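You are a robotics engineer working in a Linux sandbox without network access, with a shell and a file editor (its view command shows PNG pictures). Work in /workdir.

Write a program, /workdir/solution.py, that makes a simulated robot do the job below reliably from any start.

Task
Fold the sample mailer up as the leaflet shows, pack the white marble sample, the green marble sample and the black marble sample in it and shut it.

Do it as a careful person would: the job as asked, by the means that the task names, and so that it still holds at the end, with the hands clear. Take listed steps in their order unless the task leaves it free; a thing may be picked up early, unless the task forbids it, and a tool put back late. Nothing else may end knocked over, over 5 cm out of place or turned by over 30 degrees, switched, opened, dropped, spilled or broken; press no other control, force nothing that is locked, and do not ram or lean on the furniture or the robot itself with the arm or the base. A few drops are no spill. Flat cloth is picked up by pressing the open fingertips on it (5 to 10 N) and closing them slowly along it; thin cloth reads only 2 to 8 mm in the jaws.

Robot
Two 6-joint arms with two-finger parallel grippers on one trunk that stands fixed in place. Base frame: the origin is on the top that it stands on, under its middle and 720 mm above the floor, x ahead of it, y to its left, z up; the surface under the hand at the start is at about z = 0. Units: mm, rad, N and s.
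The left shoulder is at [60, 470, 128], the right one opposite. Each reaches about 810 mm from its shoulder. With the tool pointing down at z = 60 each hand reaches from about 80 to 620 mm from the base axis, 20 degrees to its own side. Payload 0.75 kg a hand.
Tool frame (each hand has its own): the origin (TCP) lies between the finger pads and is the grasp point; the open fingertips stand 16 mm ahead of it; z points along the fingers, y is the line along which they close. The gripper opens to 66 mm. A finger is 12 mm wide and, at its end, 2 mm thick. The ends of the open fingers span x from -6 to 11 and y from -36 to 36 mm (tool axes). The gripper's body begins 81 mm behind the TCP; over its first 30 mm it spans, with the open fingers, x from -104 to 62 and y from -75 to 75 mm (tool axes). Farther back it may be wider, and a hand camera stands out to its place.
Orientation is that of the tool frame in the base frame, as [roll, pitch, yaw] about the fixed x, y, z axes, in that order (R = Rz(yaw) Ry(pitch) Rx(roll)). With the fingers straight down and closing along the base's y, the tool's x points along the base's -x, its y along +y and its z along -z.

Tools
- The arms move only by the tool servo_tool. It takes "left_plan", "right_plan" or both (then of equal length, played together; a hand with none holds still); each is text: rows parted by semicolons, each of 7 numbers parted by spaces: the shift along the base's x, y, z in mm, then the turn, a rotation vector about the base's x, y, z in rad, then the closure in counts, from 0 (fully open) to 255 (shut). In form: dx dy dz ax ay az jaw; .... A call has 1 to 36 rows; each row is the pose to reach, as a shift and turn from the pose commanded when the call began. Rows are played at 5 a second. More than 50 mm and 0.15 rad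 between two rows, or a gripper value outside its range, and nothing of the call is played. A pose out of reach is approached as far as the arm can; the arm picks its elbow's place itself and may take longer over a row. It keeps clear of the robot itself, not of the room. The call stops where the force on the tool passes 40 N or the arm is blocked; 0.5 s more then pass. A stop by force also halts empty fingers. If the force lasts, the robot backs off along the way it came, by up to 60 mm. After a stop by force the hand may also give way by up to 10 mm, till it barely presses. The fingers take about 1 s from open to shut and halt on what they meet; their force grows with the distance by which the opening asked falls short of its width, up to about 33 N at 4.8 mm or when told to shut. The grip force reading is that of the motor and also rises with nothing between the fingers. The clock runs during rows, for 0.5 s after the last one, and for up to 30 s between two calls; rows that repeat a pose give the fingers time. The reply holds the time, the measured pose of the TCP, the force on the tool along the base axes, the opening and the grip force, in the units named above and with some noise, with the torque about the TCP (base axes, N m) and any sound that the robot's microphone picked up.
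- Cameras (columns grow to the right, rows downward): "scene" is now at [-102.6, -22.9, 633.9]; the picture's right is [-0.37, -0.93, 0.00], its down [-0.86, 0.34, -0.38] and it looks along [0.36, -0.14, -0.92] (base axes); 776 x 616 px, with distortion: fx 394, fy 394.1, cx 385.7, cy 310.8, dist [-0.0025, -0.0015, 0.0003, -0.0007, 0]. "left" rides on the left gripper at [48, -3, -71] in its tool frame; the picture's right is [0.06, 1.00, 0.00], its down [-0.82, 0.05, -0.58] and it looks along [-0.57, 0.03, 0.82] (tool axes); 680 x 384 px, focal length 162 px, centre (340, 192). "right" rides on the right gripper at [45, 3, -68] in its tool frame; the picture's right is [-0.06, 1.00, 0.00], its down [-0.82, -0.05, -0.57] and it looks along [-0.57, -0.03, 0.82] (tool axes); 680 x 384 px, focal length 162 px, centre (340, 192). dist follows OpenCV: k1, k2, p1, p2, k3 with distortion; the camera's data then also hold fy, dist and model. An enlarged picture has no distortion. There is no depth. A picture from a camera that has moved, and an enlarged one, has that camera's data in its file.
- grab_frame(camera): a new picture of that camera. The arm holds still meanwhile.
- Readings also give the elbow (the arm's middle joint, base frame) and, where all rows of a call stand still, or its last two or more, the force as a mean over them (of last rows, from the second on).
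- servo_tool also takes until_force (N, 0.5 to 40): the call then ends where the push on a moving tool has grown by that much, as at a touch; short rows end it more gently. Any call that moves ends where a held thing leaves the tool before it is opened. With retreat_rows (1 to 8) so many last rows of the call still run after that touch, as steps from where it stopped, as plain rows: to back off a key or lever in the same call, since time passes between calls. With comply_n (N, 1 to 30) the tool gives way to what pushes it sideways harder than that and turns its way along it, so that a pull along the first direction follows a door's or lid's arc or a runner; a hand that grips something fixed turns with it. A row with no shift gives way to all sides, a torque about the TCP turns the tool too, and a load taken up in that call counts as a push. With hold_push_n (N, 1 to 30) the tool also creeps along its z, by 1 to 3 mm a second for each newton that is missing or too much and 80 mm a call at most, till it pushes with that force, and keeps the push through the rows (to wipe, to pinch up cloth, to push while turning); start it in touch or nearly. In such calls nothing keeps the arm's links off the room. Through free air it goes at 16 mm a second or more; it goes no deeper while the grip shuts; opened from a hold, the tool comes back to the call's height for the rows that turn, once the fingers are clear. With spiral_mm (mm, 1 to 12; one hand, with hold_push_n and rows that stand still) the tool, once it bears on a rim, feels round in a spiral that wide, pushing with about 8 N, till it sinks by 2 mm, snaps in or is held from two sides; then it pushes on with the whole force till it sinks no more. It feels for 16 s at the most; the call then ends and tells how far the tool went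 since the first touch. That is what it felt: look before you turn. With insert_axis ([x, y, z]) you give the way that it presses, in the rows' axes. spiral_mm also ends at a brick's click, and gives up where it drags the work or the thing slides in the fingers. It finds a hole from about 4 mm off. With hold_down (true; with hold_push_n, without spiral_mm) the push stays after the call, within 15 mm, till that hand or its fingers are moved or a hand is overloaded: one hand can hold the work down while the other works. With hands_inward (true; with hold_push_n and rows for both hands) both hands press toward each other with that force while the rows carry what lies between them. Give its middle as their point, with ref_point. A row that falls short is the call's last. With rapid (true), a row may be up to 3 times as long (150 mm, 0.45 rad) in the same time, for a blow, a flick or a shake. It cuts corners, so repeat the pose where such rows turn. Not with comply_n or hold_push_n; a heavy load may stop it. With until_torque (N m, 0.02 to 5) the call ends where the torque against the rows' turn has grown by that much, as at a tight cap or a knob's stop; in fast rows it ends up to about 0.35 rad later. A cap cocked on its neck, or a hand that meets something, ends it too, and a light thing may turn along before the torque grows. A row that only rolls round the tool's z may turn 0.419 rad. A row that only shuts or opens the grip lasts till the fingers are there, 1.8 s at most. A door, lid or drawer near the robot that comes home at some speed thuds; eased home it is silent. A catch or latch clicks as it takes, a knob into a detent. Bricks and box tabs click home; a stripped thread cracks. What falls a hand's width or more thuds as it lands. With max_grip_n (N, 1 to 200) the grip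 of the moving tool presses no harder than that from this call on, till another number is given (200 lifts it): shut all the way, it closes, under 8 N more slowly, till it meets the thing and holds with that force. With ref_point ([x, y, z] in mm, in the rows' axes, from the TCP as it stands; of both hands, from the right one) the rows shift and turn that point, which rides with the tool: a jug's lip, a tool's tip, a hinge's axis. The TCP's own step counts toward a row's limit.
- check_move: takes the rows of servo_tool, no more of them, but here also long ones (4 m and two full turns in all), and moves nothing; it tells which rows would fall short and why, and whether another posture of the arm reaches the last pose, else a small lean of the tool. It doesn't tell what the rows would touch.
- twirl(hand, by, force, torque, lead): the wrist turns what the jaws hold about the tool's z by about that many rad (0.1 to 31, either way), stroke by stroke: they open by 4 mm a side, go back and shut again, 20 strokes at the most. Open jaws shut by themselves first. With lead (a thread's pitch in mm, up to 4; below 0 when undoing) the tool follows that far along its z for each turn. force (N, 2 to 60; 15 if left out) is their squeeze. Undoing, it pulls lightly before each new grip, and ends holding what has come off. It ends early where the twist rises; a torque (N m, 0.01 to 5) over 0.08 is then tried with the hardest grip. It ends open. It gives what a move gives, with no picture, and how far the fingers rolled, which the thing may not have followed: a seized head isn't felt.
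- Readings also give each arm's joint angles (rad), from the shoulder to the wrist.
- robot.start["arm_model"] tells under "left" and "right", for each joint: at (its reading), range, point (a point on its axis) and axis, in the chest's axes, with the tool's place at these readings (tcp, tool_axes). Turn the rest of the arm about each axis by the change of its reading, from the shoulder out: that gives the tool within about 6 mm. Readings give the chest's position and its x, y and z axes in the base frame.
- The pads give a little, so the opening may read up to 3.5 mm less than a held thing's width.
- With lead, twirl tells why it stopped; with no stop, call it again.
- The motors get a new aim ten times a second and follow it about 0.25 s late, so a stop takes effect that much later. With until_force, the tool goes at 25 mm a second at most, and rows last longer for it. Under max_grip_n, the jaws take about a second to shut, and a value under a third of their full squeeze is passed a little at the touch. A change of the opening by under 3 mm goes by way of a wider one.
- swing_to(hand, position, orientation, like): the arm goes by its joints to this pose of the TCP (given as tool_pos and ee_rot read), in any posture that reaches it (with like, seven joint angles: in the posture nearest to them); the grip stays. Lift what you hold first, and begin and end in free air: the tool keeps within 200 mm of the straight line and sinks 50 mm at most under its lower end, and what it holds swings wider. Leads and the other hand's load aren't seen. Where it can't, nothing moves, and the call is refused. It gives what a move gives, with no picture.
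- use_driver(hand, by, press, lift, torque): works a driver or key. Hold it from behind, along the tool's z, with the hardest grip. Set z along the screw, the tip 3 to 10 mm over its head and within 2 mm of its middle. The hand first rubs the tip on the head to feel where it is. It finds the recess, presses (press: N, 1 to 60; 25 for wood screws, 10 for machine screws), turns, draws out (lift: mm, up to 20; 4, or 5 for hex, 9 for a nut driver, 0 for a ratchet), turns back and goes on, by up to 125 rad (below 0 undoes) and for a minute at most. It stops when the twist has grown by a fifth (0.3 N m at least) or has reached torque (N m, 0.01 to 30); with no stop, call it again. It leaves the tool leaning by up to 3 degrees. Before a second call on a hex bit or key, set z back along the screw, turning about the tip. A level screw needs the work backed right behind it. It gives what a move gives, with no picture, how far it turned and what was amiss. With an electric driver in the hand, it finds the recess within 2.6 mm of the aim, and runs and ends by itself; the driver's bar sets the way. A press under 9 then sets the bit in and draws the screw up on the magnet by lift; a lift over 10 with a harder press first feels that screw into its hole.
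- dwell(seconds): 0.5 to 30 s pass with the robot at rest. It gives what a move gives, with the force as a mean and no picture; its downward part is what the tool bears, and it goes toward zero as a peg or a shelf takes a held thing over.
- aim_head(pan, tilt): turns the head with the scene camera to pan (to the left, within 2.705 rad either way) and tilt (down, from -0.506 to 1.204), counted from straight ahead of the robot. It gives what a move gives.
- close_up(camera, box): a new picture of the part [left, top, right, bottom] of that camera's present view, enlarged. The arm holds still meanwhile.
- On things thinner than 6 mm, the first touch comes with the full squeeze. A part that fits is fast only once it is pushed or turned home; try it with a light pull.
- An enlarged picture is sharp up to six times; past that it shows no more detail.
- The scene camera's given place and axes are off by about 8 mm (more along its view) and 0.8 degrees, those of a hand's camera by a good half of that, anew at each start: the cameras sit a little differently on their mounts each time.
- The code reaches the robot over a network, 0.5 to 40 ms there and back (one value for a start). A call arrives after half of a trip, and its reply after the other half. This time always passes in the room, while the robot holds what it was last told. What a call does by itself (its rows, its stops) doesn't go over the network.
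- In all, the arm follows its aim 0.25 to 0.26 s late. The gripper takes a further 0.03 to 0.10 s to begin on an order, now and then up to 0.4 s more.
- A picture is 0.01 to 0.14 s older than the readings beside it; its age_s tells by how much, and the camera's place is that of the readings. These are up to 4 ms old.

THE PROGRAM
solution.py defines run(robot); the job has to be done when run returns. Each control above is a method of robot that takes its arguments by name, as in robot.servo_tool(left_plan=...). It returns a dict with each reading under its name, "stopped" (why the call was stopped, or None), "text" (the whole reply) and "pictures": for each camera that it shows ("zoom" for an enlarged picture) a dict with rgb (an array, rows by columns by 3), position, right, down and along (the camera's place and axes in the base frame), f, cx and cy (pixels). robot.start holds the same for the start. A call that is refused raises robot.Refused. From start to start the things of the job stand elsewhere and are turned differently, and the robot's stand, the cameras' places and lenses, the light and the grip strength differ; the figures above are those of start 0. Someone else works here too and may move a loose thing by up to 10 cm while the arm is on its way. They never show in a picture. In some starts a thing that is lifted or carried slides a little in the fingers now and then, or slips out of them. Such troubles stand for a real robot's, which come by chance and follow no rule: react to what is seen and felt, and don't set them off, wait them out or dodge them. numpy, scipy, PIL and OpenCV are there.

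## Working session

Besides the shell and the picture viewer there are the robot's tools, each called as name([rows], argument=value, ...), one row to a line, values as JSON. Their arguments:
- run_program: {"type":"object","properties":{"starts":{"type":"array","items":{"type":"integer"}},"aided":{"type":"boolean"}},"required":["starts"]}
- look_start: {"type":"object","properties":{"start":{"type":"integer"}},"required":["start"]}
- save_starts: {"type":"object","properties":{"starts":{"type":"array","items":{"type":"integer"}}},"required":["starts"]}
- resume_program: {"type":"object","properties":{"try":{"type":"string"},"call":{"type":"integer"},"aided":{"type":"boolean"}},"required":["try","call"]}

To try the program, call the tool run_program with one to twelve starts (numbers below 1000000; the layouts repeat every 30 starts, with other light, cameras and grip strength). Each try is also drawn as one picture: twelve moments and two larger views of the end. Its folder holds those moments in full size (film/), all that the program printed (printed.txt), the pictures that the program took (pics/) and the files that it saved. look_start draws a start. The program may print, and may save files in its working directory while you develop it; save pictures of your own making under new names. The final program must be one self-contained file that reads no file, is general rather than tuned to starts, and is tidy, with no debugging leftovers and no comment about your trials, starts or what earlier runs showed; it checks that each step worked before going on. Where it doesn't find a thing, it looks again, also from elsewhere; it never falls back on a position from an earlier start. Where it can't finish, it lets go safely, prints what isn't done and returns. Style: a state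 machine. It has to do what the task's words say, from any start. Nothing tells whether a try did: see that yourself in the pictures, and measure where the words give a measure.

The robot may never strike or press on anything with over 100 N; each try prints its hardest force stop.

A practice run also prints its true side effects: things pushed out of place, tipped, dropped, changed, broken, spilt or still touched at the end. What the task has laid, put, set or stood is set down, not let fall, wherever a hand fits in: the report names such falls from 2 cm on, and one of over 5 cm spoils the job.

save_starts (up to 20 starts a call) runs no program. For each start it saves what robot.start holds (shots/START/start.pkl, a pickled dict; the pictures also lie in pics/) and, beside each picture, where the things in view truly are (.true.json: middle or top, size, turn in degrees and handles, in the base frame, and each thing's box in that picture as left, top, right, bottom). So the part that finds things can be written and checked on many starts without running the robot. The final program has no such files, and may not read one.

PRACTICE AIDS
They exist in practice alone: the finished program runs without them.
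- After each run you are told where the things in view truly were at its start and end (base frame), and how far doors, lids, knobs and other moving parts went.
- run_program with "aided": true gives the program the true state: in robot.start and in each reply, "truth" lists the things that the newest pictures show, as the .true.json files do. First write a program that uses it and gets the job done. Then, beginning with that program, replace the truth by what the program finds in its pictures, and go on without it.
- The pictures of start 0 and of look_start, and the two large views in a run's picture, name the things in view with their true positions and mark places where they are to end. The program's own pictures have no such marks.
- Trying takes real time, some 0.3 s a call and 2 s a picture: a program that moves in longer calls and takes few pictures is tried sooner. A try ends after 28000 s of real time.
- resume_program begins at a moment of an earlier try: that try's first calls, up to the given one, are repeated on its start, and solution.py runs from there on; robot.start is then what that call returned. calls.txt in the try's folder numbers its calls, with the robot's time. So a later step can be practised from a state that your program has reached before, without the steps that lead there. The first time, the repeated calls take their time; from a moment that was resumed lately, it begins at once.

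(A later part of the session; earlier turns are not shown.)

```bash
cd /workdir; cat src/f_moves.py
```

```text
# ---------------------------------------------------------------- poses at the mailer

HOME = {'left': Pose((230, 400, 200), DOWN), 'right': Pose((280, -420, 230), DOWN)}
RIM_Z, LID_LENGTH, LID_AT = 59.5, TUCK_U - LID_U, 59.


def from_side(hand, lean, roll, toward=-90):
    """Axes of a hand that leans in from its own side of the mailer; the right hand mirrors the left."""
    return leaning(lean, toward, roll) if hand == 'left' else leaning(lean, -toward, 180 - roll)


def beside(hand, u, v, z):
    """A point on the hand's own side of the mailer."""
    return vec(u, SIDE[hand] * v, z)


def sweep(first, last, steps):
    return np.linspace(first, last, steps + 1)[1:]


class Crease:
    """A crease seen along its length. Its panel folds from flat toward the heading `inward`."""

    def __init__(self, u, v, inward, z=CARD / 2):
        self.at, self.inward = vec(u, v, z), vec(cos(inward), sin(inward), 0)

    def along(self, angle):
        return UP * sin(angle) - self.inward * cos(angle)

    def facing(self, angle):
        return UP * cos(angle) + self.inward * sin(angle)

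    def point(self, radius, angle, ahead=0):
        return self.at + radius * self.along(angle) + ahead * self.facing(angle)


class Lever:
    """One hand's lower fingertip on arcs about a crease. The other hand, if it presses down, braces against it."""

    def __init__(self, body, frame, hand, crease, axes, gap=OPEN, brace=.5):
        self.body, self.frame, self.hand, self.crease = body, frame, hand, crease
        self.axes, self.gap, self.brace, self.table = axes, gap, brace, 0.

    def pose(self, radius, angle, inward=0, onward=0, ahead=0):
        """The fingertip at a place on the arc, pushing toward the crease and onward round it."""
        upper = self.axes[:, 1] * np.sign(self.axes[2, 1])
        return Pose(self.crease.point(radius, angle, ahead) + self.gap / 2 * upper + self.table * UP, self.axes,
                    self.gap, onward * self.crease.facing(angle) - inward * self.crease.along(angle))

    def follow(self, places, **manner):
        paths = {self.hand: [self.pose(*place) for place in places]}
        holder = self.body.arms[OTHER[self.hand]].goal
        if self.brace and holder.push[2] < 0:
            paths[OTHER[self.hand]] = [Pose(push=holder.push[2] * UP - self.brace * pose.push * (1, 1, 0))
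                                       for pose in paths[self.hand]]
        self.body.move(self.frame, **paths, **manner)

    def pry_up(self, length, force, radius, angle):
        """Catch the flat panel's edge and lift it, then slip under the panel and raise it to the angle."""
        self.body.travel(self.frame, 60, **{self.hand: self.pose(length + 10, 0, ahead=14)})
        self.body.move(self.frame, step=5, **{self.hand: self.pose(length + 10, 0, ahead=2)})
        self.body.touch_down(self.hand)
        self.table += self.body.arms[self.hand].at[2] - self.pose(length, 0).at[2]
        self.follow([(length + 10, 0, 0, -4), (length, 0, 2, -4), (length, 0, force, -4), (length, 0, force, -2)],
                    step=3, linger=1)
        self.follow([(length, a, force, 3 * min(a / 14, 1)) for a in sweep(0, 32, 12)], step=4)
        self.follow([(length, 32), (length + 10, 32), (length + 12, 8), (length + 10, 1, 0, -1)], step=8)
        self.follow([(length + 5, 1, 0, -1), (length - 7, 2)], step=4)
        self.follow([(np.interp(a, (0, 40), (length - 7, radius)), a, 2 * max(0, 1 - a / 60),
                      np.interp(a, (0, 14, 30, 60), (0, 2, 2, .8))) for a in sweep(0, angle, angle // 6)], step=6)


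def ear_pose(hand, end, angle, force=0):
    """The shut fingertips behind an ear that stands at the angle. `end` is -1 at the front and 1 at the back."""
    along, behind = beside(hand, -end * sin(angle), cos(angle), 0), beside(hand, end * cos(angle), sin(angle), 0)
    radius = np.interp(angle, (90, 140), (43, 32 if end > 0 else 40))
    axes = from_side(hand, 50, 0, np.interp(angle, (0, 60), (-98, -86))) if end > 0 else from_side(hand, 48, 165, -98)
    return Pose(beside(hand, end * WALL_U, EAR_V, 18) + radius * along + (3.5 + 4 * abs(cos(angle))) * behind,
                axes, SHUT, -force * behind)


def front_wall_pose(hand, inward=0, gap=SHUT):
    """The fingers on both faces of the front wall."""
    return Pose(beside(hand, inward - WALL_U, 48, 34), from_side(hand, 16, 90), gap)


def straddle(hand, v, z, lean, gap, push=(0, 0)):
    """The hand across its side wall, with the inner fingertip at v and z."""
    return Pose(beside(hand, -15, v + gap / 2 * cos(lean), z - gap / 2 * sin(lean)), from_side(hand, lean, 180),
                gap, beside(hand, 0, *push))


def rolling_pose(hand, angle):
    """The inner finger on the side wall's inner half, turned so far from upright; the outer finger backs the wall."""
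    radius, behind = np.interp(angle, (0, 90, 180), (47, 41, 42)), np.interp(angle, (0, 90), (3, 1.5))
    v = np.interp(angle, (0, 90), (WALL_V, WALL_V - 7)) - radius * sin(angle) + behind * cos(angle)
    lean = np.interp(angle, (90, 150, 160), (22, 4, 0))
    return straddle(hand, v, RIM_Z + radius * cos(angle) + behind * sin(angle), lean,
                    min(OPEN, (np.interp(angle, (120, 160), (96, 94)) - v) / cos(lean)),
                    (-2 * cos(angle) * (angle < 90), -2 * sin(angle) * (angle < 130)))


def wing_pose(hand, angle, gap, lid_at=LID_AT):
    """The fingers on both faces of a wing of the upright lid."""
    return Pose(beside(hand, lid_at - 27 * sin(angle), WING_V + 27 * cos(angle), 122),
                from_side(hand, 30, -90, angle - 90), gap)


def fork_pose(hand, u, v, gap):
    """The fingers on both faces of the upright lid, from its side."""
    return Pose(beside(hand, u, v, 118), from_side(hand, 60, 90), gap)


def closing_lean(lid):
    return np.interp(lid, (20, 70), (0, 28))


def closing_pose(hand, lid, tuck, radius, slack=0):
    """One fingertip on the lid and the other on the tuck flap, so far from the crease between them."""
    hinge = Crease(WALL_U + 2, SIDE[hand] * 8, 180, RIM_Z)
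    edge = Crease(*hinge.point(LID_LENGTH, 90 + lid)[:2], 180, hinge.point(LID_LENGTH, 90 + lid)[2])
    on_tuck, lean = edge.point(radius, 90 + lid + tuck, -1.5), closing_lean(lid)
    across, normal = vec(cos(lean), 0, sin(lean)), -hinge.facing(90 + lid)
    gap = ((edge.at - on_tuck) @ normal + 1.5) / (across @ normal) + slack
    return Pose(on_tuck + gap / 2 * across, rot_y(-lean) @ from_side(hand, 20, -90), gap)


def sample_grip(pitch=7, bank=0):
    """The hold on a sample, in the sample's frame."""
    return Pose((-4, 0, 5), rot_x(bank) @ leaning(pitch, 0, 90))


def above(pose, height):
    return Pose(pose.at + height * UP, pose.axes, pose.gap)


def short_of(pose, distance):
    return Pose(pose.at - distance * pose.axes[:, 2], pose.axes, pose.gap)
```

```bash
cd /workdir; cat src/g_job.py
```

```text
# ---------------------------------------------------------------- the job

COLOURS = ('white', 'green', 'black')
PLACES_IN_MAILER = (-27, 27, 0)
EARS = [hand + end for hand in HANDS for end in (' front ear', ' back ear')]
WINGS = [hand + ' wing' for hand in HANDS]
SWINGS = {'front': (0, 88), 'back': (0, 96), 'lid': (-20, 96), 'tuck': (-8, 100), 'ear': (-24, 96), 'wing': (0, 108),
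          'outer': (0, 92), 'top': (0, 92), 'inner': (0, 100)}
SIGHTS = [((40, 110, 90), 0, -90, -90), ((30, 20, 70), 5, -10, -90), ((-20, 30, 70), 40, 0, -90),
          ((85, 60, 70), 35, 30, -150), ((35, 30, 90), 30, -90, -90), ((10, 20, 70), 35, -130, -30),
          ((70, 20, 70), 40, -180, -90), ((110, 10, 90), 10, -150, 0), ((50, 130, 60), 40, -30, -90)]


class Job:
    """The state machine. Each state looks whether its step is done; if not, it works at it and is entered again."""

    def __init__(self, robot):
        self.body = Body(robot)
        self.arms, self.eyes = self.body.arms, Eyes(self.body)
        self.mailer = self.room = self.spots = self.wall_place = self.side_place = self.carried = None
        self.calibrated, self.bent, self.clicked, self.packed = set(), set(), set(), []
        self.states = [(self.survey, 3, 'finding the mailer and the samples'),
                       (self.clear_table, 12, 'making room for the mailer'),
                       (self.fetch_blank, 9, 'sliding the blank between the arms'),
                       (self.calibrate_arms, 4, 'calibrating the arms'),
                       (self.front_wall, 4, 'raising the front wall'),
                       (self.back_wall, 4, 'raising the back wall'),
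                       (self.turn_mailer, 5, 'turning the mailer square'),
                       (self.ears, 6, 'folding the ears in'),
                       (self.side_walls, 7, 'rolling and locking the side walls'),
                       (self.pack, 12, 'packing the samples'),
                       (self.tuck_flap, 3, 'bending the tuck flap'),
                       (self.lid, 5, 'shutting the lid')]

    def run(self):
        for index, (state, tries, _) in enumerate(self.states):
            trouble = 'it did not take'
            for _ in range(tries + 1):
                try:
                    if state():
                        break
                except Failed as failure:
                    trouble = failure
                    self.let_go()
            else:
                self.let_go()
                print('Not done: %s (%s).' % ('; '.join(step[2] for step in self.states[index:]), trouble))
                return
        print('The mailer is folded, packed and shut.')

    # ------------------------------------------------------------ helpers

    def move(self, **manner):
        self.body.move(self.mailer.frame, **manner)

    def travel(self, height, **poses):
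        self.body.travel(self.mailer.frame, height, **poses)

    def here(self, hand):
        return self.mailer.frame.local(self.arms[hand].goal.at)

    def go_home(self, *hands, height=120):
        self.body.travel(height=height, exact=False, **{hand: HOME[hand] for hand in hands or HANDS})

    def let_go(self):
        """Put back what is carried, open the fingers and take the hands away."""
        for hand, arm in self.arms.items():
            steps = [lambda: self.body.move(linger=2, squeeze=200, **{hand: Pose(arm.at, gap=min(OPEN, arm.gap + 18))}),
                     lambda: self.body.draw_back(hand, 60),
                     lambda: self.body.move(**{hand: Pose((*arm.at[:2], max(arm.at[2], 130)))}),
                     lambda: self.go_home(hand, height=160), lambda: self.body.swing(hand, HOME[hand])]
            if self.carried and self.carried[0] == hand:
                steps.insert(0, lambda: self.set_down(*self.carried, 95))
            for step in steps if norm(arm.at - HOME[hand].at) > 30 else []:
                try:
                    step()
                except Failed:
                    continue
        self.carried = None

    def look(self, *creases):
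        """Find the mailer and the angles of the named creases, and return all its angles."""
        creases = {name: SWINGS[name.split()[-1]] for name in creases}
        mailer = self.mailer
        for pan in (0, *Eyes.PANS):
            around = mailer.frame.world(block(-150, 290, -235, 235))
            mailer, bare = fit_mailer(self.eyes.close_chart(np.vstack([around, *mailer.solids()]), 1.25, pan),
                                      mailer, creases, 4)
            if bare < 1500:
                self.mailer = mailer
                return mailer.angles
            mailer = search_mailer(self.eyes.overview(pan), self.mailer, range(-180, 180, 6))
        raise Failed('the mailer is not to be seen')

    def expect(self, angles):
        self.mailer.angles.update(angles)

    def check_pinch(self, hand, what):
        if not 1 < self.arms[hand].gap < 6:
            raise Failed('the %s hand has no hold on the %s' % (hand, what))

    def hold_down(self, hand, u, v, axes, force, height=70):
        """Press the mailer to the table with the shut fingertips."""
        self.travel(height, **{hand: Pose((u, v, CARD + 12), axes, SHUT)})
        self.move(step=5, **{hand: Pose((u, v, CARD + 3))})
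        self.body.touch_down(hand)
        self.body.press(hand, force)

    def release(self, hand):
        """Leave a hold made by hold_down."""
        self.body.lift(6, hand)
        self.body.draw_back(hand, 30)

    def slide(self, goal, grips, axes):
        """Slide the mailer to the goal under shut fingertips."""
        start = self.mailer.frame
        self.travel(70, **{hand: Pose(grip + 18 * UP, axes(hand, start), SHUT) for hand, grip in grips.items()})
        self.body.touch_down(*grips)
        steps = 1 + int(max(norm(goal.world(grip) - start.world(grip)) for grip in grips.values()) / 35)
        for frame in between(start, goal, steps)[1:]:
            self.mailer.frame = frame
            self.body.rub(9, **{hand: Pose(frame.world(grip), frame.axes @ axes(hand, frame))
                                for hand, grip in grips.items()})
        self.body.lift(20, *grips)

    # ------------------------------------------------------------ samples

    def look_closely(self, hand, frame, within):
        """Where the hand's camera finds the sample that should lie at the frame."""
        for fit, _, seen in find_samples(self.eyes.hand_chart(hand, frame.world(block(-85, 85, -85, 85)), 1.5), 4):
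            seen = Frame(seen.x, seen.y, frame.yaw + wrap(seen.yaw - frame.yaw, 180))
            if fit > .8 and seen.near(frame, within, 20):
                return seen
        raise Failed('a sample is not where it was seen')

    def pick(self, hand, colour, frame, grip):
        """Take up a sample, looking at it twice on the way down."""
        body, arm = self.body, self.arms[hand]
        body.travel(frame, 70, exact=False, **{hand: short_of(Pose(grip.at, grip.axes, 58), 58)})
        frame = self.look_closely(hand, frame, 45)
        body.move(frame, step=12, **{hand: above(grip, 26)})
        frame = self.look_closely(hand, frame, 12)
        body.move(frame, **{hand: above(grip, 22)})
        body.settle(hand, within=2)
        body.move(frame, step=6, **{hand: above(grip, 2)})
        body.touch_down(hand)
        body.lift(4, hand)
        body.move(linger=5, **{hand: Pose(gap=SHUT)})
        if not 29 < arm.gap < 38:
            raise Failed('the fingers missed the %s sample' % colour)
        self.carried = hand, frame, grip

    def check_hold(self, hand):
        if self.arms[hand].gap < 25:
            self.carried = None
            raise Failed('the sample slipped out of the fingers')

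    def set_down(self, hand, frame, grip, height, gap=50):
        """Carry the sample over the height to the frame, set it down by touch and open the fingers."""
        self.check_hold(hand)
        self.body.travel(frame, height, exact=False, **{hand: above(grip, height - grip.at[2])})
        self.check_hold(hand)
        self.body.move(frame, step=14, **{hand: above(grip, 12)})
        self.body.settle(hand)
        self.check_hold(hand)
        self.body.touch_down(hand)
        self.body.move(linger=3, **{hand: [Pose(self.arms[hand].at), Pose(gap=gap)]})
        self.carried = None
        self.body.move(step=14, **{hand: Pose(self.arms[hand].goal.at + 24 * UP)})

    def parked(self, frame):
        return any(frame.near(spot, 22) and abs(wrap(frame.yaw - spot.yaw, 180)) < 25 for spot in self.spots)

    def strain(self, hand, frame, grip):
        pose = grip.after(HOME[hand], frame)
        return max(self.room.strain(self.arms[hand], each) for each in (pose, short_of(pose, 58)))

    def park(self, colour, samples):
        """Move a sample to a free parking spot or, if the left hand cannot do that, into the left hand's reach."""
        others = [frame for name, frame in samples.items() if name != colour]
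        spot = max(self.spots, key=lambda each: min([45] + [norm(each.origin - other.origin) for other in others]))
        choices = []
        for hand in HANDS:
            for frame in (samples[colour], samples[colour].moved((0, 0, 180))):
                for pitch in (7, -7, 20, -20, 32, -32):
                    to_spot = hand == 'left' and self.strain(hand, spot, sample_grip(pitch)) < 10
                    choices += [(self.strain(hand, frame, sample_grip(pitch, bank)) + .3 * abs(pitch - 3)
                                 + .8 * abs(bank) + 14 * (not to_spot), hand, frame, pitch, bank, to_spot)
                                for bank in (0, 9, -9)]
        _, hand, frame, pitch, bank, to_spot = min(choices, key=lambda choice: choice[0])
        self.pick(hand, colour, frame, sample_grip(pitch, bank))
        grip, middle = sample_grip(pitch), self.room.middle(others)
        if to_spot:
            self.body.travel(Frame(190, 170, spot.yaw), 42, exact=False, **{hand: above(grip, 37)})
        else:
            spot = min((middle.moved((0, 0, frame.yaw + yaw)) for yaw in range(-60, 61, 20)),
                       key=lambda each: self.strain(hand, each, grip) + .1 * abs(each.yaw - frame.yaw))
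        self.set_down(hand, spot, grip, 42)
        self.go_home(hand)

    # ------------------------------------------------------------ states

    def survey(self):
        for hand in HANDS:
            self.body.swing(hand, HOME[hand])
        chart = self.eyes.overview()
        self.mailer = search_mailer(chart, Mailer(Frame()), range(-180, 180, 6))
        self.look()
        samples = [frame.world(SAMPLE) for frame in self.eyes.samples(COLOURS).values()]
        self.room = Room(chart, self.mailer.solids() + samples, self.arms)
        self.spots = self.room.parking()
        self.wall_place = self.room.place_for(ROOM_FOR_WALLS, Frame(200, 0, 38),
                                              (range(-16, 17, 8), range(-48, 9, 8), (-4, 0, 4)))
        self.side_place = self.room.place_for(ROOM_FOR_SIDES, Frame(215, 0, 0),
                                              (range(-20, 21, 5), range(-30, 21, 10), [0]))
        return True

    def clear_table(self):
        samples = self.eyes.samples(COLOURS)
        waiting = [colour for colour in COLOURS if not self.parked(samples[colour])]
        if waiting:
            self.park(max(waiting, key=lambda colour: samples[colour].y), samples)
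        return not waiting

    def fetch_blank(self):
        self.look()
        if self.mailer.frame.near(self.wall_place, 10, 4):
            return True
        goal = self.room.way_for_blank(self.arms, self.mailer.frame, self.wall_place)
        grips = grips_for(self.arms, self.mailer.frame, goal)
        if not grips:
            raise Failed('the blank is out of reach')
        self.slide(goal, grips, lambda hand, frame: frame.axes.T @ DOWN)
        self.go_home(*grips, height=60)

    def calibrate_arms(self):
        """Show each hand's camera the flat blank from several poses, and learn the arm's errors from that."""
        self.look()
        blank = self.mailer.frame = self.eyes.level(self.mailer.frame)
        for hand in [hand for hand in HANDS if hand not in self.calibrated]:
            arm, sightings, miss = self.arms[hand], [], np.inf
            for at, lean, roll, toward in SIGHTS:
                pose = Pose(beside(hand, *at), from_side(hand, lean, roll, toward), OPEN)
                self.body.move(step=45, turn_step=7, linger=1,
                               **{hand: self.body.route(hand, Frame(blank.x, blank.y), pose, 0)})
                picture = self.body.picture(hand)
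                view, agree = place_camera(hand_view(arm, picture), blank)
                if agree > 70:
                    sightings.append(sighting(arm, View(picture), view))
                    miss = calibrate(arm, sightings)
                    arm.goal = Pose(arm.at, arm.axes, OPEN)
            self.go_home(hand, height=90)
            if len(sightings) < 6 or miss > 1.5:
                raise Failed('the %s camera\'s views of the blank do not agree' % hand)
            self.calibrated.add(hand)
        return True

    def front_wall(self):
        """Pry the front wall up, then bend it well past upright so that it springs back to about upright."""
        angle = self.look('front')['front']
        if angle > 55 and 'front' in self.bent:
            return True
        self.hold_down('left', 15, -50, leaning(35, 205), 12)
        lever = Lever(self.body, self.mailer.frame, 'right', Crease(-WALL_U, -55, 0), leaning(56, 0))
        if angle < 30:
            lever.pry_up(-FRONT_U - WALL_U, 10, 44, 75)
            lever.follow([(44, 45), (75, 35)], step=12)
        lever.axes, lever.gap, lever.brace = leaning(40, 0), SHUT, 0
        self.travel(0, right=lever.pose(80, 20))
        lever.follow([(46, 20)] + [(44, a) for a in np.linspace(40, 136, 11)] + [(44, 146, 0, 1)], step=12)
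        self.body.wait(5)
        lever.follow([(44, a) for a in sweep(146, 35, 7)] + [(80, 35)], step=12)
        self.bent.add('front')
        self.expect({'front': 84})
        self.release('left')
        self.go_home()

    def back_wall(self):
        """Lift the back wall by the tuck flap, then bend it well past upright from behind."""
        angle = self.look('back', 'tuck')['back']
        if angle > 68:
            return True
        wall, tuck = Crease(WALL_U, 30, 180), Crease(TUCK_U, 30, 180)

        def lifting(a):
            bend = np.clip(a, 34, 102)
            return Pose(wall.point(TUCK_U - WALL_U, a) + 28 * tuck.along(max(bend, a)), leaning(90 - bend, 180), SHUT,
                        1.5 * wall.along(a) + wall.facing(a))

        def pushing(a, force=0):
            return Pose(wall.point(46, a, -2), leaning(np.interp(a, (70, 125), (66, 30)), 180), SHUT,
                        force * wall.facing(a))

        if angle < 40:
            self.hold_down('right', 160, 5, leaning(30, 60, 180), 12, 90)
            lever = Lever(self.body, self.mailer.frame, 'left', tuck, leaning(56, 180))
< truncated lines 299-327 >
...      return True
        self.slide(self.side_place, {hand: beside(hand, -15, 182, 0) for hand in HANDS},
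                   lambda hand, frame: from_side(hand, 10, 0))

    def ears(self):
        """Bend the ears of one side far in, while the other hand holds the base down."""
        angles = self.look('back', *EARS)
        flat = [name for name in EARS if angles[name] < 60]
        if not flat:
            return True
        hand = flat[0].split()[0]
        holder, axes = OTHER[hand], from_side(OTHER[hand], 16, 180)
        self.travel(85, **{holder: Pose(beside(holder, -13, 190, 85), axes, SHUT)})
        self.hold_down(holder, -13, SIDE[holder] * 25, axes, 14, 85)
        for name, end, first, last in ((hand + ' front ear', -1, -30, 142), (hand + ' back ear', 1, -20, 140)):
            if name in flat:
                start = ear_pose(hand, end, first)
                start.at[0] += 17 * end
                self.travel(70, **{hand: Pose(start.at + beside(hand, 0, 35, 0), start.axes, SHUT)})
                self.move(step=12, **{hand: start})
                self.move(step=10, **{hand: [ear_pose(hand, end, a, 1) for a in np.linspace(first, last, 14)]})
                self.body.wait(5)
                self.move(step=12, **{hand: [ear_pose(hand, end, a) for a in sweep(last, 60, 5)]
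                                      + [Pose(ear_pose(hand, end, 60).at + beside(hand, 0, 45, 30))]})
                self.expect({name: 78})
        self.move(**{holder: [Pose(self.here(holder) + beside(holder, 0, v, z))
                              for v, z in ((0, 0), (0, 15), (25, 45), (55, 75), (190, 80))]})
        self.go_home()

    def side_walls(self):
        """Raise a side wall, roll it over the ears and press its tabs into their slots."""
        panels = [hand + part for hand in HANDS if hand not in self.clicked for part in (' outer', ' top', ' inner')]
        angles = self.look('back', *panels, *(hand + ' outer' for hand in self.clicked))
        self.clicked = {hand for hand in self.clicked if angles[hand + ' outer'] > 75}
        if len(self.clicked) == 2:
            return True
        hand = 'left' if 'right' in self.clicked else 'right'
        holder, flat = OTHER[hand], angles[hand + ' outer'] < 25
        curled = not flat and angles[hand + ' top'] + angles[hand + ' inner'] > 70
        if self.recentre(holder):
            return False
        if flat or self.clicked:
            self.grip_front_wall(holder)
        if flat:
            self.raise_side(hand)
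        if self.clicked:
            self.roll_side(hand, curled)
            self.lock_side(hand)
        elif not flat:
            self.grip_tuck_flap(holder, angles['back'])
            self.look('back', hand + ' outer')
            self.roll_side(hand, curled)
            self.free_tuck_flap(holder)
            self.grip_front_wall(holder)
            self.lock_side(hand)
        self.free_front_wall(holder)
        self.go_home()

    def recentre(self, hand):
        """If the mailer has strayed from its place, draw it back by its front wall. Returns whether it had."""
        if self.mailer.frame.near(self.side_place, 25, 8):
            return False
        self.grip_front_wall(hand)
        self.mailer.frame = self.side_place
        self.move(step=10, turn_step=2, linger=1, **{hand: front_wall_pose(hand)})
        self.free_front_wall(hand)
        self.go_home(hand)
        return True

    def grip_front_wall(self, hand):
        around = front_wall_pose(hand, -5, 40)
        self.travel(90, **{hand: short_of(around, 50)})
        self.move(step=12, **{hand: around})
        self.move(step=3, linger=3, **{hand: [front_wall_pose(hand, 0, 12), Pose(gap=SHUT)]})
        self.check_pinch(hand, 'front wall')

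    def free_front_wall(self, hand):
        self.move(step=2, linger=1, **{hand: [front_wall_pose(hand)]
                                       + [front_wall_pose(hand, 1.5, gap) for gap in (0, 6, 10, 15, 22, 36)]})
        self.body.draw_back(hand, 55)

    def grip_tuck_flap(self, hand, angle):
        """Take the top of the leaning back wall and lid, and pull them upright."""
        wall = Crease(WALL_U, SIDE[hand] * 48, 180)

        def pose(a, gap, force=0, aside=0):
            return Pose(wall.point(TUCK_U - WALL_U + 22, a) + beside(hand, 0, aside, 0),
                        rot_y(90 - a) @ from_side(hand, 30, 90), gap, -force * wall.along(a))

        self.travel(150, **{hand: pose(angle, 60, aside=110)})
        self.move(step=15, **{hand: pose(angle, 60)})
        self.move(linger=3, **{hand: [pose(angle, gap) for gap in (45, 30, 20, 10, 0)]})
        self.check_pinch(hand, 'tuck flap')
        self.move(step=5, linger=1, **{hand: [pose(angle, SHUT, 6), pose(89, SHUT, 6)]})
        self.expect({'back': 83})

    def free_tuck_flap(self, hand):
        self.move(linger=1, **{hand: [Pose(gap=gap) for gap in (0, 6, 10, 15, 22, 36, 50)]})
        self.move(**{hand: [Pose(self.here(hand) + beside(hand, u, 110, z)) for u, z in ((0, 0), (-80, -60))]})

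    def raise_side(self, hand):
        """Tip the mailer a little by its front wall, slip a finger under the side flap and raise that."""
        holder, length = OTHER[hand], EDGE_V - WALL_V
        lever = Lever(self.body, self.mailer.frame, hand, Crease(-30, SIDE[hand] * WALL_V, -90 * SIDE[hand]),
                      from_side(hand, 56, 0), brace=0)
        level = Pose(self.here(holder), from_side(holder, 16, 90))
        pivot, tilt = beside(holder, 0, WALL_V, 0), rot_x(6 * SIDE[hand])
        self.travel(60, **{hand: lever.pose(length + 14, 4)})
        self.move(turn_step=2, linger=1, **{holder: Pose(pivot + tilt @ (level.at - pivot), tilt @ level.axes)})
        lever.follow([(length - 13, 4)], step=8)
        self.move(turn_step=3, **{holder: level})
        self.body.press(holder, 12)
        lever.follow([(length - 15, a, 0, 1) for a in sweep(4, 88, 11)], step=10)
        self.body.wait(3)
        lever.follow([(length - 16, a) for a in (70, 55, 40)] + [(length + 20, 30)], step=14)
        self.expect({hand + ' outer': 44})

    def roll_side(self, hand, curled):
        """Push the raised side upright and roll its inner half over the ears. It may be curled from a former try."""
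        if curled:
            self.travel(90, **{hand: straddle(hand, 112, 86, 40, OPEN)})
            self.move(step=8, **{hand: [straddle(hand, *place, OPEN) for place in ((74, 84, 40), (49, 81, 32), (34, 68, 22))]})
        else:
            crease = Crease(0, WALL_V, -90)
            self.travel(70, **{hand: straddle(hand, 235, 70, 20, SHUT)})
            self.move(step=14, **{hand: [straddle(hand, *crease.point(radius, a, -3)[1:], 22, gap) for a, radius, gap in (
                (15, 140, 0), (18, 120, 0), (35, 115, 0), (50, 110, 20), (65, 106, 45), (80, 106, 66), (90, 106, 66))]})
        self.move(step=8, **{hand: [rolling_pose(hand, a) for a in range(100 if curled else 10, 131, 10)]})

    def lock_side(self, hand):
        """Pinch the rolled wall together and stroke its inner half down until its tabs click home."""
        def pinch(z, gap, force=0):
            return Pose(beside(hand, -15, 85, z), from_side(hand, 0, 180), gap, -force * UP)

        self.move(step=8, **{hand: [rolling_pose(hand, a) for a in sweep(130, 160, 8)]})
        self.body.heard = ''
        for _ in range(6):
            self.move(step=2, linger=5, squeeze=18, **{hand: pinch(20, SHUT)})
            self.move(linger=1, **{hand: pinch(20, 16)})
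            self.move(linger=4, squeeze=7, **{hand: pinch(20, SHUT)})
            self.move(step=2, linger=1, **{hand: [pinch(19, SHUT, 6), pinch(16, SHUT, 10)]})
            self.move(linger=3, **{hand: pinch(18, 20)})
            if 'click' in self.body.heard:
                self.clicked.add(hand)
                break
        self.move(linger=1, squeeze=200, **{hand: pinch(18, 32)})
        self.move(**{hand: pinch(80, 32)})
        self.expect({hand + ' outer': 90, hand + ' top': 82, hand + ' inner': 98, 'front': 88,
                     hand + ' front ear': 90, hand + ' back ear': 90})

    def pack(self):
        """Lay two samples in, push them apart, and lay the third between them."""
        self.look('lid', 'tuck')
        waiting = [colour for colour in COLOURS if colour not in self.packed]
        if not waiting:
            return True
        if self.recentre('right'):
            return False
        samples = self.eyes.samples(waiting)
        colour = max(waiting, key=lambda each: samples[each].x)
        if not self.parked(samples[colour]):
            return self.park(colour, samples)
        frame, grip = samples[colour], sample_grip()
        self.pick('left', colour, frame.moved((0, 0, wrap(frame.yaw - 90, 180) + 90 - frame.yaw)), grip)
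        place = Frame(*self.mailer.frame.world((3, PLACES_IN_MAILER[len(self.packed)], 0))[:2], self.mailer.frame.yaw)
        self.set_down('left', place, Pose(grip.at + CARD * UP, grip.axes), 85, 41)
        self.packed.append(colour)
        if len(self.packed) == 2:
            self.move(linger=3, left=Pose((1, 0, 30), gap=SHUT))
            self.move(step=8, linger=2, left=[Pose((2, 0, 9))] + [Pose(gap=gap) for gap in (15, 25, 35, 43, 50)])
            self.move(linger=1, left=Pose(gap=42))
        self.move(left=Pose(self.here('left') * (0, 1, 0) + (-8, 0, 90)))
        self.go_home('left')

    def grip_wing(self, hand, angle, lid_at):
        self.travel(170, **{hand: short_of(wing_pose(hand, angle, 44, lid_at), 50)})
        self.move(step=12, **{hand: wing_pose(hand, angle, 44, lid_at)})
        self.move(step=1, linger=3, **{hand: wing_pose(hand, angle, SHUT)})
        self.check_pinch(hand, 'wing')

    def free_wing(self, hand, angle):
        self.move(linger=3, **{hand: wing_pose(hand, angle, 24)})
        self.body.draw_back(hand, 60)

    def lid_at(self):
        """How far back the open lid stands at the height of its wings."""
        return WALL_U + 58 * cos(self.mailer.angles['back']) + 62 * cos(self.mailer.angles['back'] + self.mailer.angles['lid'])

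    def tuck_flap(self):
        """Break the tuck flap's crease while the other hand holds the lid by a wing."""
        angles = self.look('lid', 'tuck', *WINGS)
        if angles['tuck'] > 33:
            return True
        if self.recentre('right'):
            return False
        crease = Crease(LID_AT, 55, 180, RIM_Z + LID_LENGTH)

        def pose(a, gap, aside=0):
            return Pose(crease.point(26, 90 + a) + (0, aside, 0), rot_y(-a) @ from_side('left', 80, 90), gap)

        wing, tuck = max(angles['right wing'], 0), max(angles['tuck'] - 5, 0)
        self.grip_wing('right', wing, self.lid_at())
        self.travel(190, left=pose(tuck, 50, 85))
        self.move(step=15, left=pose(tuck, 50))
        self.move(linger=4, left=Pose(gap=SHUT))
        self.check_pinch('left', 'tuck flap')
        self.move(step=6, left=[pose(a, SHUT) for a in sweep(tuck, 105, 10)])
        self.move(left=[pose(a, SHUT) for a in sweep(105, 60, 3)])
        self.move(linger=3, left=Pose(gap=24))
        self.move(left=pose(60, 24, 95))
        self.expect({'tuck': 47})
        self.free_wing('right', wing)
        self.go_home(height=170)

    def lid(self):
        """Fold the wings in, bring the lid down with its tuck flap inside the front wall, and press it home."""
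        angles = self.look('lid', 'tuck', *WINGS)
        if angles['lid'] > 35:
            angles = self.look_from_side()
        if angles['back'] + angles['lid'] > 174:
            return True
        if angles['lid'] > 35:
            self.close_lid(angles['back'] + angles['lid'] - 90)
            return False
        if self.recentre('right'):
            return False
        pinched = max(angles[wing] for wing in WINGS) < 70
        if pinched:
            self.grip_wing('right', angles['right wing'], self.lid_at())
            self.grip_wing('left', angles['left wing'], LID_AT)
            self.move(**{hand: [wing_pose(hand, a, SHUT) for a in sweep(angles[hand + ' wing'], 55, 4)] for hand in HANDS})
            for hand in HANDS:
                self.move(**{hand: [wing_pose(hand, a, SHUT) for a in (*sweep(55, 104, 4), *sweep(104, 55, 4))]})
        for hand in ('right', 'left'):
            if pinched:
                self.free_wing(hand, 55)
            self.fold_wing_flat(hand, LID_AT if pinched or hand == 'left' else self.lid_at())
        self.free_lid('right')
        self.close_lid(0)

    def fold_wing_flat(self, hand, lid_at):
        """Slide the open fingers over the lid's edge, so that they fold its wing nearly flat against it."""
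        self.travel(135, **{hand: fork_pose(hand, lid_at - 9, 135, 40)})
        self.move(step=8, **{hand: fork_pose(hand, lid_at - 9, 48, 40)})
        self.move(step=1, linger=2, **{hand: fork_pose(hand, 52, 48, 17)})
        self.expect({hand + ' wing': 94})

    def free_lid(self, hand):
        self.move(step=1, linger=2, **{hand: fork_pose(hand, 48, 48, 44)})
        self.move(step=10, **{hand: fork_pose(hand, 48, 135, 44)})

    def close_lid(self, lid):
        """Catch the lid and its tuck flap between the right hand's fingers and steer the flap into the mailer."""
        def follow(*stages):
            self.move(step=6, right=[closing_pose('right', *stage) for stage in stages])

        self.travel(215 if lid < 35 else 160, right=above(closing_pose('right', lid, 42, 32, 16), 12))
        follow((lid, 42, 32, 16), (lid, 65, 34, 8), (lid, 85, 36, 4), (lid, 100, 38, 2))
        if lid < 35:
            self.free_lid('left')
            self.go_home('left', height=135)
        follow(*((a, np.interp(a, (36, 56, 63, 73), (104, 110, 111, 108)), np.interp(a, (63, 73), (38, 32)))
                 for a in sweep(lid, 73, int(73 - lid) // 7 + 2)))
        last, axes = self.arms['right'].goal, from_side('right', 20, -90)
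        on_lid = self.here('right') + last.gap / 2 * vec(cos(closing_lean(73)), 0, sin(closing_lean(73)))
        self.move(step=5, right=[Pose(on_lid - (OPEN / 2, 0, 3), axes, OPEN), Pose((-53, -8, 68), push=-3 * UP),
                                 Pose((-53, -8, 62), push=-5 * UP)])
        self.body.wait(8)
        self.move(step=4, right=Pose((-53, -8, 85)))
        self.move(right=Pose((-53, -60, 150)))
        self.expect({'lid': 180 - self.mailer.angles['back'], 'tuck': 88})
        self.go_home('right', height=150)

    def look_from_side(self):
        """Measure a lowered lid with the left hand's camera; from above, shut and ajar look alike."""
        self.travel(170, left=Pose((0, 170, 170), from_side('left', 60, 90), OPEN))
        chart = self.eyes.hand_chart('left', self.mailer.frame.world(block(-260, 260, -520, 110)), 2)
        self.mailer.angles = fit_mailer(chart, self.mailer, {'lid': (32, 100), 'tuck': (40, 100)})[0].angles
        self.go_home('left', height=170)
        return self.mailer.angles


def run(robot):
    Job(robot).run()
```

```bash
cd /workdir; sed -n 280,335p src/g_job.py; cat /tmp/c.py; cat dev/r1.py; cat dev/dbg2.py
```

```text
    def back_wall(self):
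        """Lift the back wall by the tuck flap, then bend it well past upright from behind."""
        angle = self.look('back', 'tuck')['back']
        if angle > 68:
            return True
        wall, tuck = Crease(WALL_U, 30, 180), Crease(TUCK_U, 30, 180)

        def lifting(a):
            bend = np.clip(a, 34, 102)
            return Pose(wall.point(TUCK_U - WALL_U, a) + 28 * tuck.along(max(bend, a)), leaning(90 - bend, 180), SHUT,
                        1.5 * wall.along(a) + wall.facing(a))

        def pushing(a, force=0):
            return Pose(wall.point(46, a, -2), leaning(np.interp(a, (70, 125), (66, 30)), 180), SHUT,
                        force * wall.facing(a))

        if angle < 40:
            self.hold_down('right', 160, 5, leaning(30, 60, 180), 12, 90)
            lever = Lever(self.body, self.mailer.frame, 'left', tuck, leaning(56, 180))
            lever.pry_up(TUCK[0][0] - TUCK_U, 11, 28, 30)
            lever.gap = SHUT
            lever.follow([(28, 28)], step=8, linger=3)
            self.check_pinch('left', 'tuck flap')
            self.release('right')
        self.hold_down('right', -12, -138, leaning(38, 90, 180), 12, 90)
        if angle < 40:
            self.move(step=12, left=[lifting(a) for a in sweep(0, 110, 8)])
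            self.body.wait(4)
            self.move(step=12, left=[lifting(a) for a in sweep(110, 60, 6)])
            self.move(linger=2, left=Pose(gap=40))
            self.body.draw_back('left', 45)
            self.move(left=Pose((235, 30, 170), leaning(50, 180), SHUT))
        else:
            self.travel(170, left=Pose((260, 30, 150), leaning(50, 180), SHUT))
        self.move(left=[Pose((225, 30, 45), leaning(66, 180)), Pose((110, 30, 45))])
        self.move(step=10, linger=1, left=[pushing(a) for a in range(55, 131, 15)] + [pushing(140, 3), pushing(148, 8)])
        self.body.wait(5)
        self.move(step=10, left=[pushing(a) for a in range(140, 64, -15)] + [Pose((150, 30, 50))])
        self.expect({'back': 82})
        self.release('right')
        self.move(left=[Pose((190, 30, 70)), Pose((170, 200, 100), leaning(30, 180))])
        self.go_home()

    def turn_mailer(self):
        self.look('back', *EARS)
        if self.mailer.frame.near(self.side_place, 8, 3):
            self.go_home()
            return True
        self.slide(self.side_place, {hand: beside(hand, -15, 182, 0) for hand in HANDS},
                   lambda hand, frame: from_side(hand, 10, 0))

    def ears(self):
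        """Bend the ears of one side far in, while the other hand holds the base down."""
        angles = self.look('back', *EARS)
        flat = [name for name in EARS if angles[name] < 60]
        if not flat:
import sys; sys.argv=['x','to=turn_mailer','29']
exec(open('/workdir/dev/dry2.py').read())
D.verbose=True
for h in HANDS:
    j.roll_side(h,True); j.go_home()
RESUME = ('051_start47', 371); STOP = 'pack'
WATCH = {'lock_side': (('left', 'right'), 'fw bw row rwt riw low lwt liw'), 'roll_side': (('left', 'right'), 'fw bw row rwt riw low lwt liw')}


# ---- dev only
import pickle, json, time, os, sys, glob, traceback
np.set_printoptions(precision=1, suppress=True, linewidth=220)
_log = open('log.txt', 'a')
Body.n = 0; Body.truth = None; Body.t = 0
def log(*a): print('#%d t%.0f' % (Body.n, Body.t), *a, file=_log, flush=True)
def where():
    f = sys._getframe(2); out = []
    while f:
        if isinstance(f.f_locals.get('self'), Job) and f.f_code.co_name not in ('move', 'travel', 'run', '<lambda>', 'go_home'): out.append('%s:%d' % (f.f_code.co_name, f.f_lineno))
        f = f.f_back
    return '<'.join(out)
_call = Body.call; _seen = {}
_trace = open('trace.txt', 'a')
def _c(s, control, **k):
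    r = _call(s, control, **k); Body.n += 1; Body.t = r.get('time_s', Body.t)
    if r.get('truth'):
        Body.truth = r['truth']
        for t in Body.truth:
            if 'mailer' in t['name'] or 'marble' in t['name']: continue
            c = vec(*t['centre']); L = _seen.setdefault(t['name'], []); k = [i for i, o in enumerate(L) if norm(o - c) < 45]
            if not k: L.append(c)
            elif norm(L[k[0]] - c) > 1.5: log('MOVED', t['name'], L[k[0]], c); L[k[0]] = c
    if control in ('servo_tool', 'swing_to', 'dwell'):
        odd = [l for l in r['text'].split('\n') if not l.startswith(('time_s', 'left_', 'right_', 'left joints', 'right joints', 'chest', 'head', 'stops so far'))]
        if odd: log('!!', where(), ' | '.join(odd)[:230])
    else:
        print('#%d t%.0f %s %s' % (Body.n, Body.t, where(), control), file=_trace, flush=True)
    return r
Body.call = _c
_play = Body.play
def _p(s, rows, *a):
    try: _play(s, rows, *a)
    finally:
        F = Job.it.mailer.frame if Job.it.mailer else Frame()
        print('#%d t%.0f %s' % (Body.n, Body.t, where()), *['| %s %s e%s F%s g%.1f' % (h[0], F.local(x.goal.at), (x.at - x.goal.at) @ F.axes, (x.force @ F.axes).round(), x.gap) for h, x in s.arms.items() if h in rows], file=_trace, flush=True)
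Body.play = _p
def short(name): return ''.join(w[0] for w in name.split())
def true_angles():
    return {''.join(w[0] for w in t['name'].split()[2:]): t['now'] for t in Body.truth or [] if 'now' in t and 'mailer' in t['name']}
def true_box():
    M = [t for t in Body.truth or [] if t['name'] == 'sample mailer']
    return Frame(*M[0]['centre'][:2], M[0]['yaw'] + 90) if M else None
def fr(f): return '(%.1f %.1f %.1f)' % (f.x, f.y, wrap(f.yaw)) if f else '-'
def true_samples():
    M = true_box(); return [(fr(Frame(*t['centre'][:2], t['yaw'])), t['centre'][2], t.get('tilt'), M and tuple(M.local(t['centre'])[:2].round())) for t in Body.truth or [] if t['name'] == 'marble sample']
def tell_truth():
    if Body.truth: log('     true', fr(true_box()), ' '.join('%s=%.0f' % kv for kv in sorted(true_angles().items()) if abs(kv[1]) > .5))
_fit = fit_mailer
def fit_mailer(chart, mailer, creases, *a):
    m, bare = _fit(chart, mailer, creases, *a)
    log('  look', fr(m.frame), 'bare %.0f' % bare, ' '.join('%s=%.0f' % (short(k), m.angles[k]) for k in creases)); tell_truth()
    return m, bare
_find = find_samples
def find_samples(chart, *a):
    r = _find(chart, *a); log('  samples', *['%s %.2f %s' % (c, f, fr(p)) for f, c, p in r if f > .55])
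    if Body.truth: log('     true', *[x[0] for x in true_samples()])
    return r
_cal = calibrate
def calibrate(arm, S):
    m = _cal(arm, S)
    if len(S) >= 6: log('  cal', arm.hand, len(S), 'miss %.2f' % m, arm.joint_error * 1e3, arm.shift)
    return m
_finit = Failed.__init__
def _fi(s, *a): _finit(s, *a); log('FAILED', where(), *a)
Failed.__init__ = _fi
KINDS = ('Job', 'Body', 'Arm', 'Pose', 'Frame', 'View', 'Mailer', 'Room', 'Eyes')
def _plain(o):
    if type(o).__name__ in KINDS: return ('@', type(o).__name__, _plain({k: v for k, v in o.__dict__.items() if k not in ('robot', 'states') and not (type(o).__name__ == 'Eyes' and k == 'body') and not (type(o).__name__ == 'Job' and k == 'arms')}))
    if isinstance(o, dict): return {k: _plain(v) for k, v in o.items()}
    if isinstance(o, list): return [_plain(v) for v in o]
    if isinstance(o, tuple): return tuple(_plain(v) for v in o)
    return o
def _rich(o):
    if isinstance(o, tuple) and len(o) == 3 and isinstance(o[0], str) and o[0] == '@':
        x = object.__new__(globals()[o[1]]); x.__dict__.update(_rich(o[2])); return x
    if isinstance(o, dict): return {k: _rich(v) for k, v in o.items()}
    if isinstance(o, list): return [_rich(v) for v in o]
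    if isinstance(o, tuple): return tuple(_rich(v) for v in o)
    return o
def snap(job, half=125, at=(20, 0, 40)):
    b = job.body; u, v = job.eyes.view.pixels(job.mailer.frame.world(at)); hh = half * 616 / 776
    u = min(max(u, half), 775 - half); v = min(max(v, hh), 615 - hh)
    p = b.call('close_up', camera='scene', box=[int(u - half), int(v - hh), int(u + half), int(v + hh)])['pictures']['zoom']
    cv2.imwrite('z%03d.png' % Body.n, p['rgb'][:, :, ::-1]); tell_truth()
RESUME = None; STOP = None; SNAPS = []; WATCH = {}
_move = Job.move
def _m(s, **k):
    _move(s, **k); name = sys._getframe(1).f_code.co_name
    if name in WATCH:
        A = {}
        for cam in WATCH[name][0]:
            if cam == 'zoom':
                u, v = s.eyes.view.pixels(s.mailer.frame.world((10, 0, 40))); p = s.body.call('close_up', camera='scene', box=[int(u - 110), int(v - 87), int(u + 110), int(v + 87)])['pictures']['zoom']
            else: p = s.body.picture(cam)
            A.update(true_angles())
        log('   w', name, sys._getframe(1).f_lineno, ' '.join('%s=%.0f' % (n, A[n]) for n in WATCH[name][1].split() if n in A), *['| %s F%s g%.1f' % (h[0], (x.force @ s.mailer.frame.axes).round(), x.gap) for h, x in s.arms.items() if h in k])
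Job.move = _m
_wait = Body.wait
def _w(s, t):
    _wait(s, t)
    if 'wait' in WATCH:
        A = {}
        for cam in HANDS: s.picture(cam); A.update(true_angles())
        log('   wait', where(), ' '.join('%s=%.0f' % kv for kv in A.items() if abs(kv[1]) > 20))
Body.wait = _w
def _wrap(job, state):
    def entered():
        if state.__name__ == STOP: raise StopIteration
        log('STATE', state.__name__, 'cpu %.0f' % time.process_time())
        pickle.dump((state.__name__, _plain(job)), open('mark_%d.pkl' % Body.n, 'wb'))
        return state()
    entered.__name__ = state.__name__
    return entered
def _snapped(name):
    f = getattr(Job, name)
    def g(s, *a, **k):
        r = f(s, *a, **k); log('  after', name); snap(s); return r
    setattr(Job, name, g)
def run(robot):
    for name in SNAPS: _snapped(name)
    if RESUME:
        folder = glob.glob('/workdir/runs/%s*' % RESUME[0])[0]; Body.n = RESUME[1]
        name, old = pickle.load(open(folder + '/mark_%d.pkl' % Body.n, 'rb')); old = _rich(old)
        class R: start = pickle.load(open('/workdir/shots/29/start.pkl', 'rb'))
        job = Job(R); job.__dict__.update(old.__dict__); job.body.robot = robot; job.eyes.body = job.body; job.arms = job.body.arms
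        job.states = job.states[[s[0].__name__ for s in job.states].index(name):]
    else: job = Job(robot)
    Job.it = job
    job.states = [(_wrap(job, s[0]), *s[1:]) for s in job.states]
    try: job.run()
    except StopIteration: pass
    except Exception: log(traceback.format_exc()); raise
    log('END', 'cpu %.0f' % time.process_time()); tell_truth(); log(true_samples())
```

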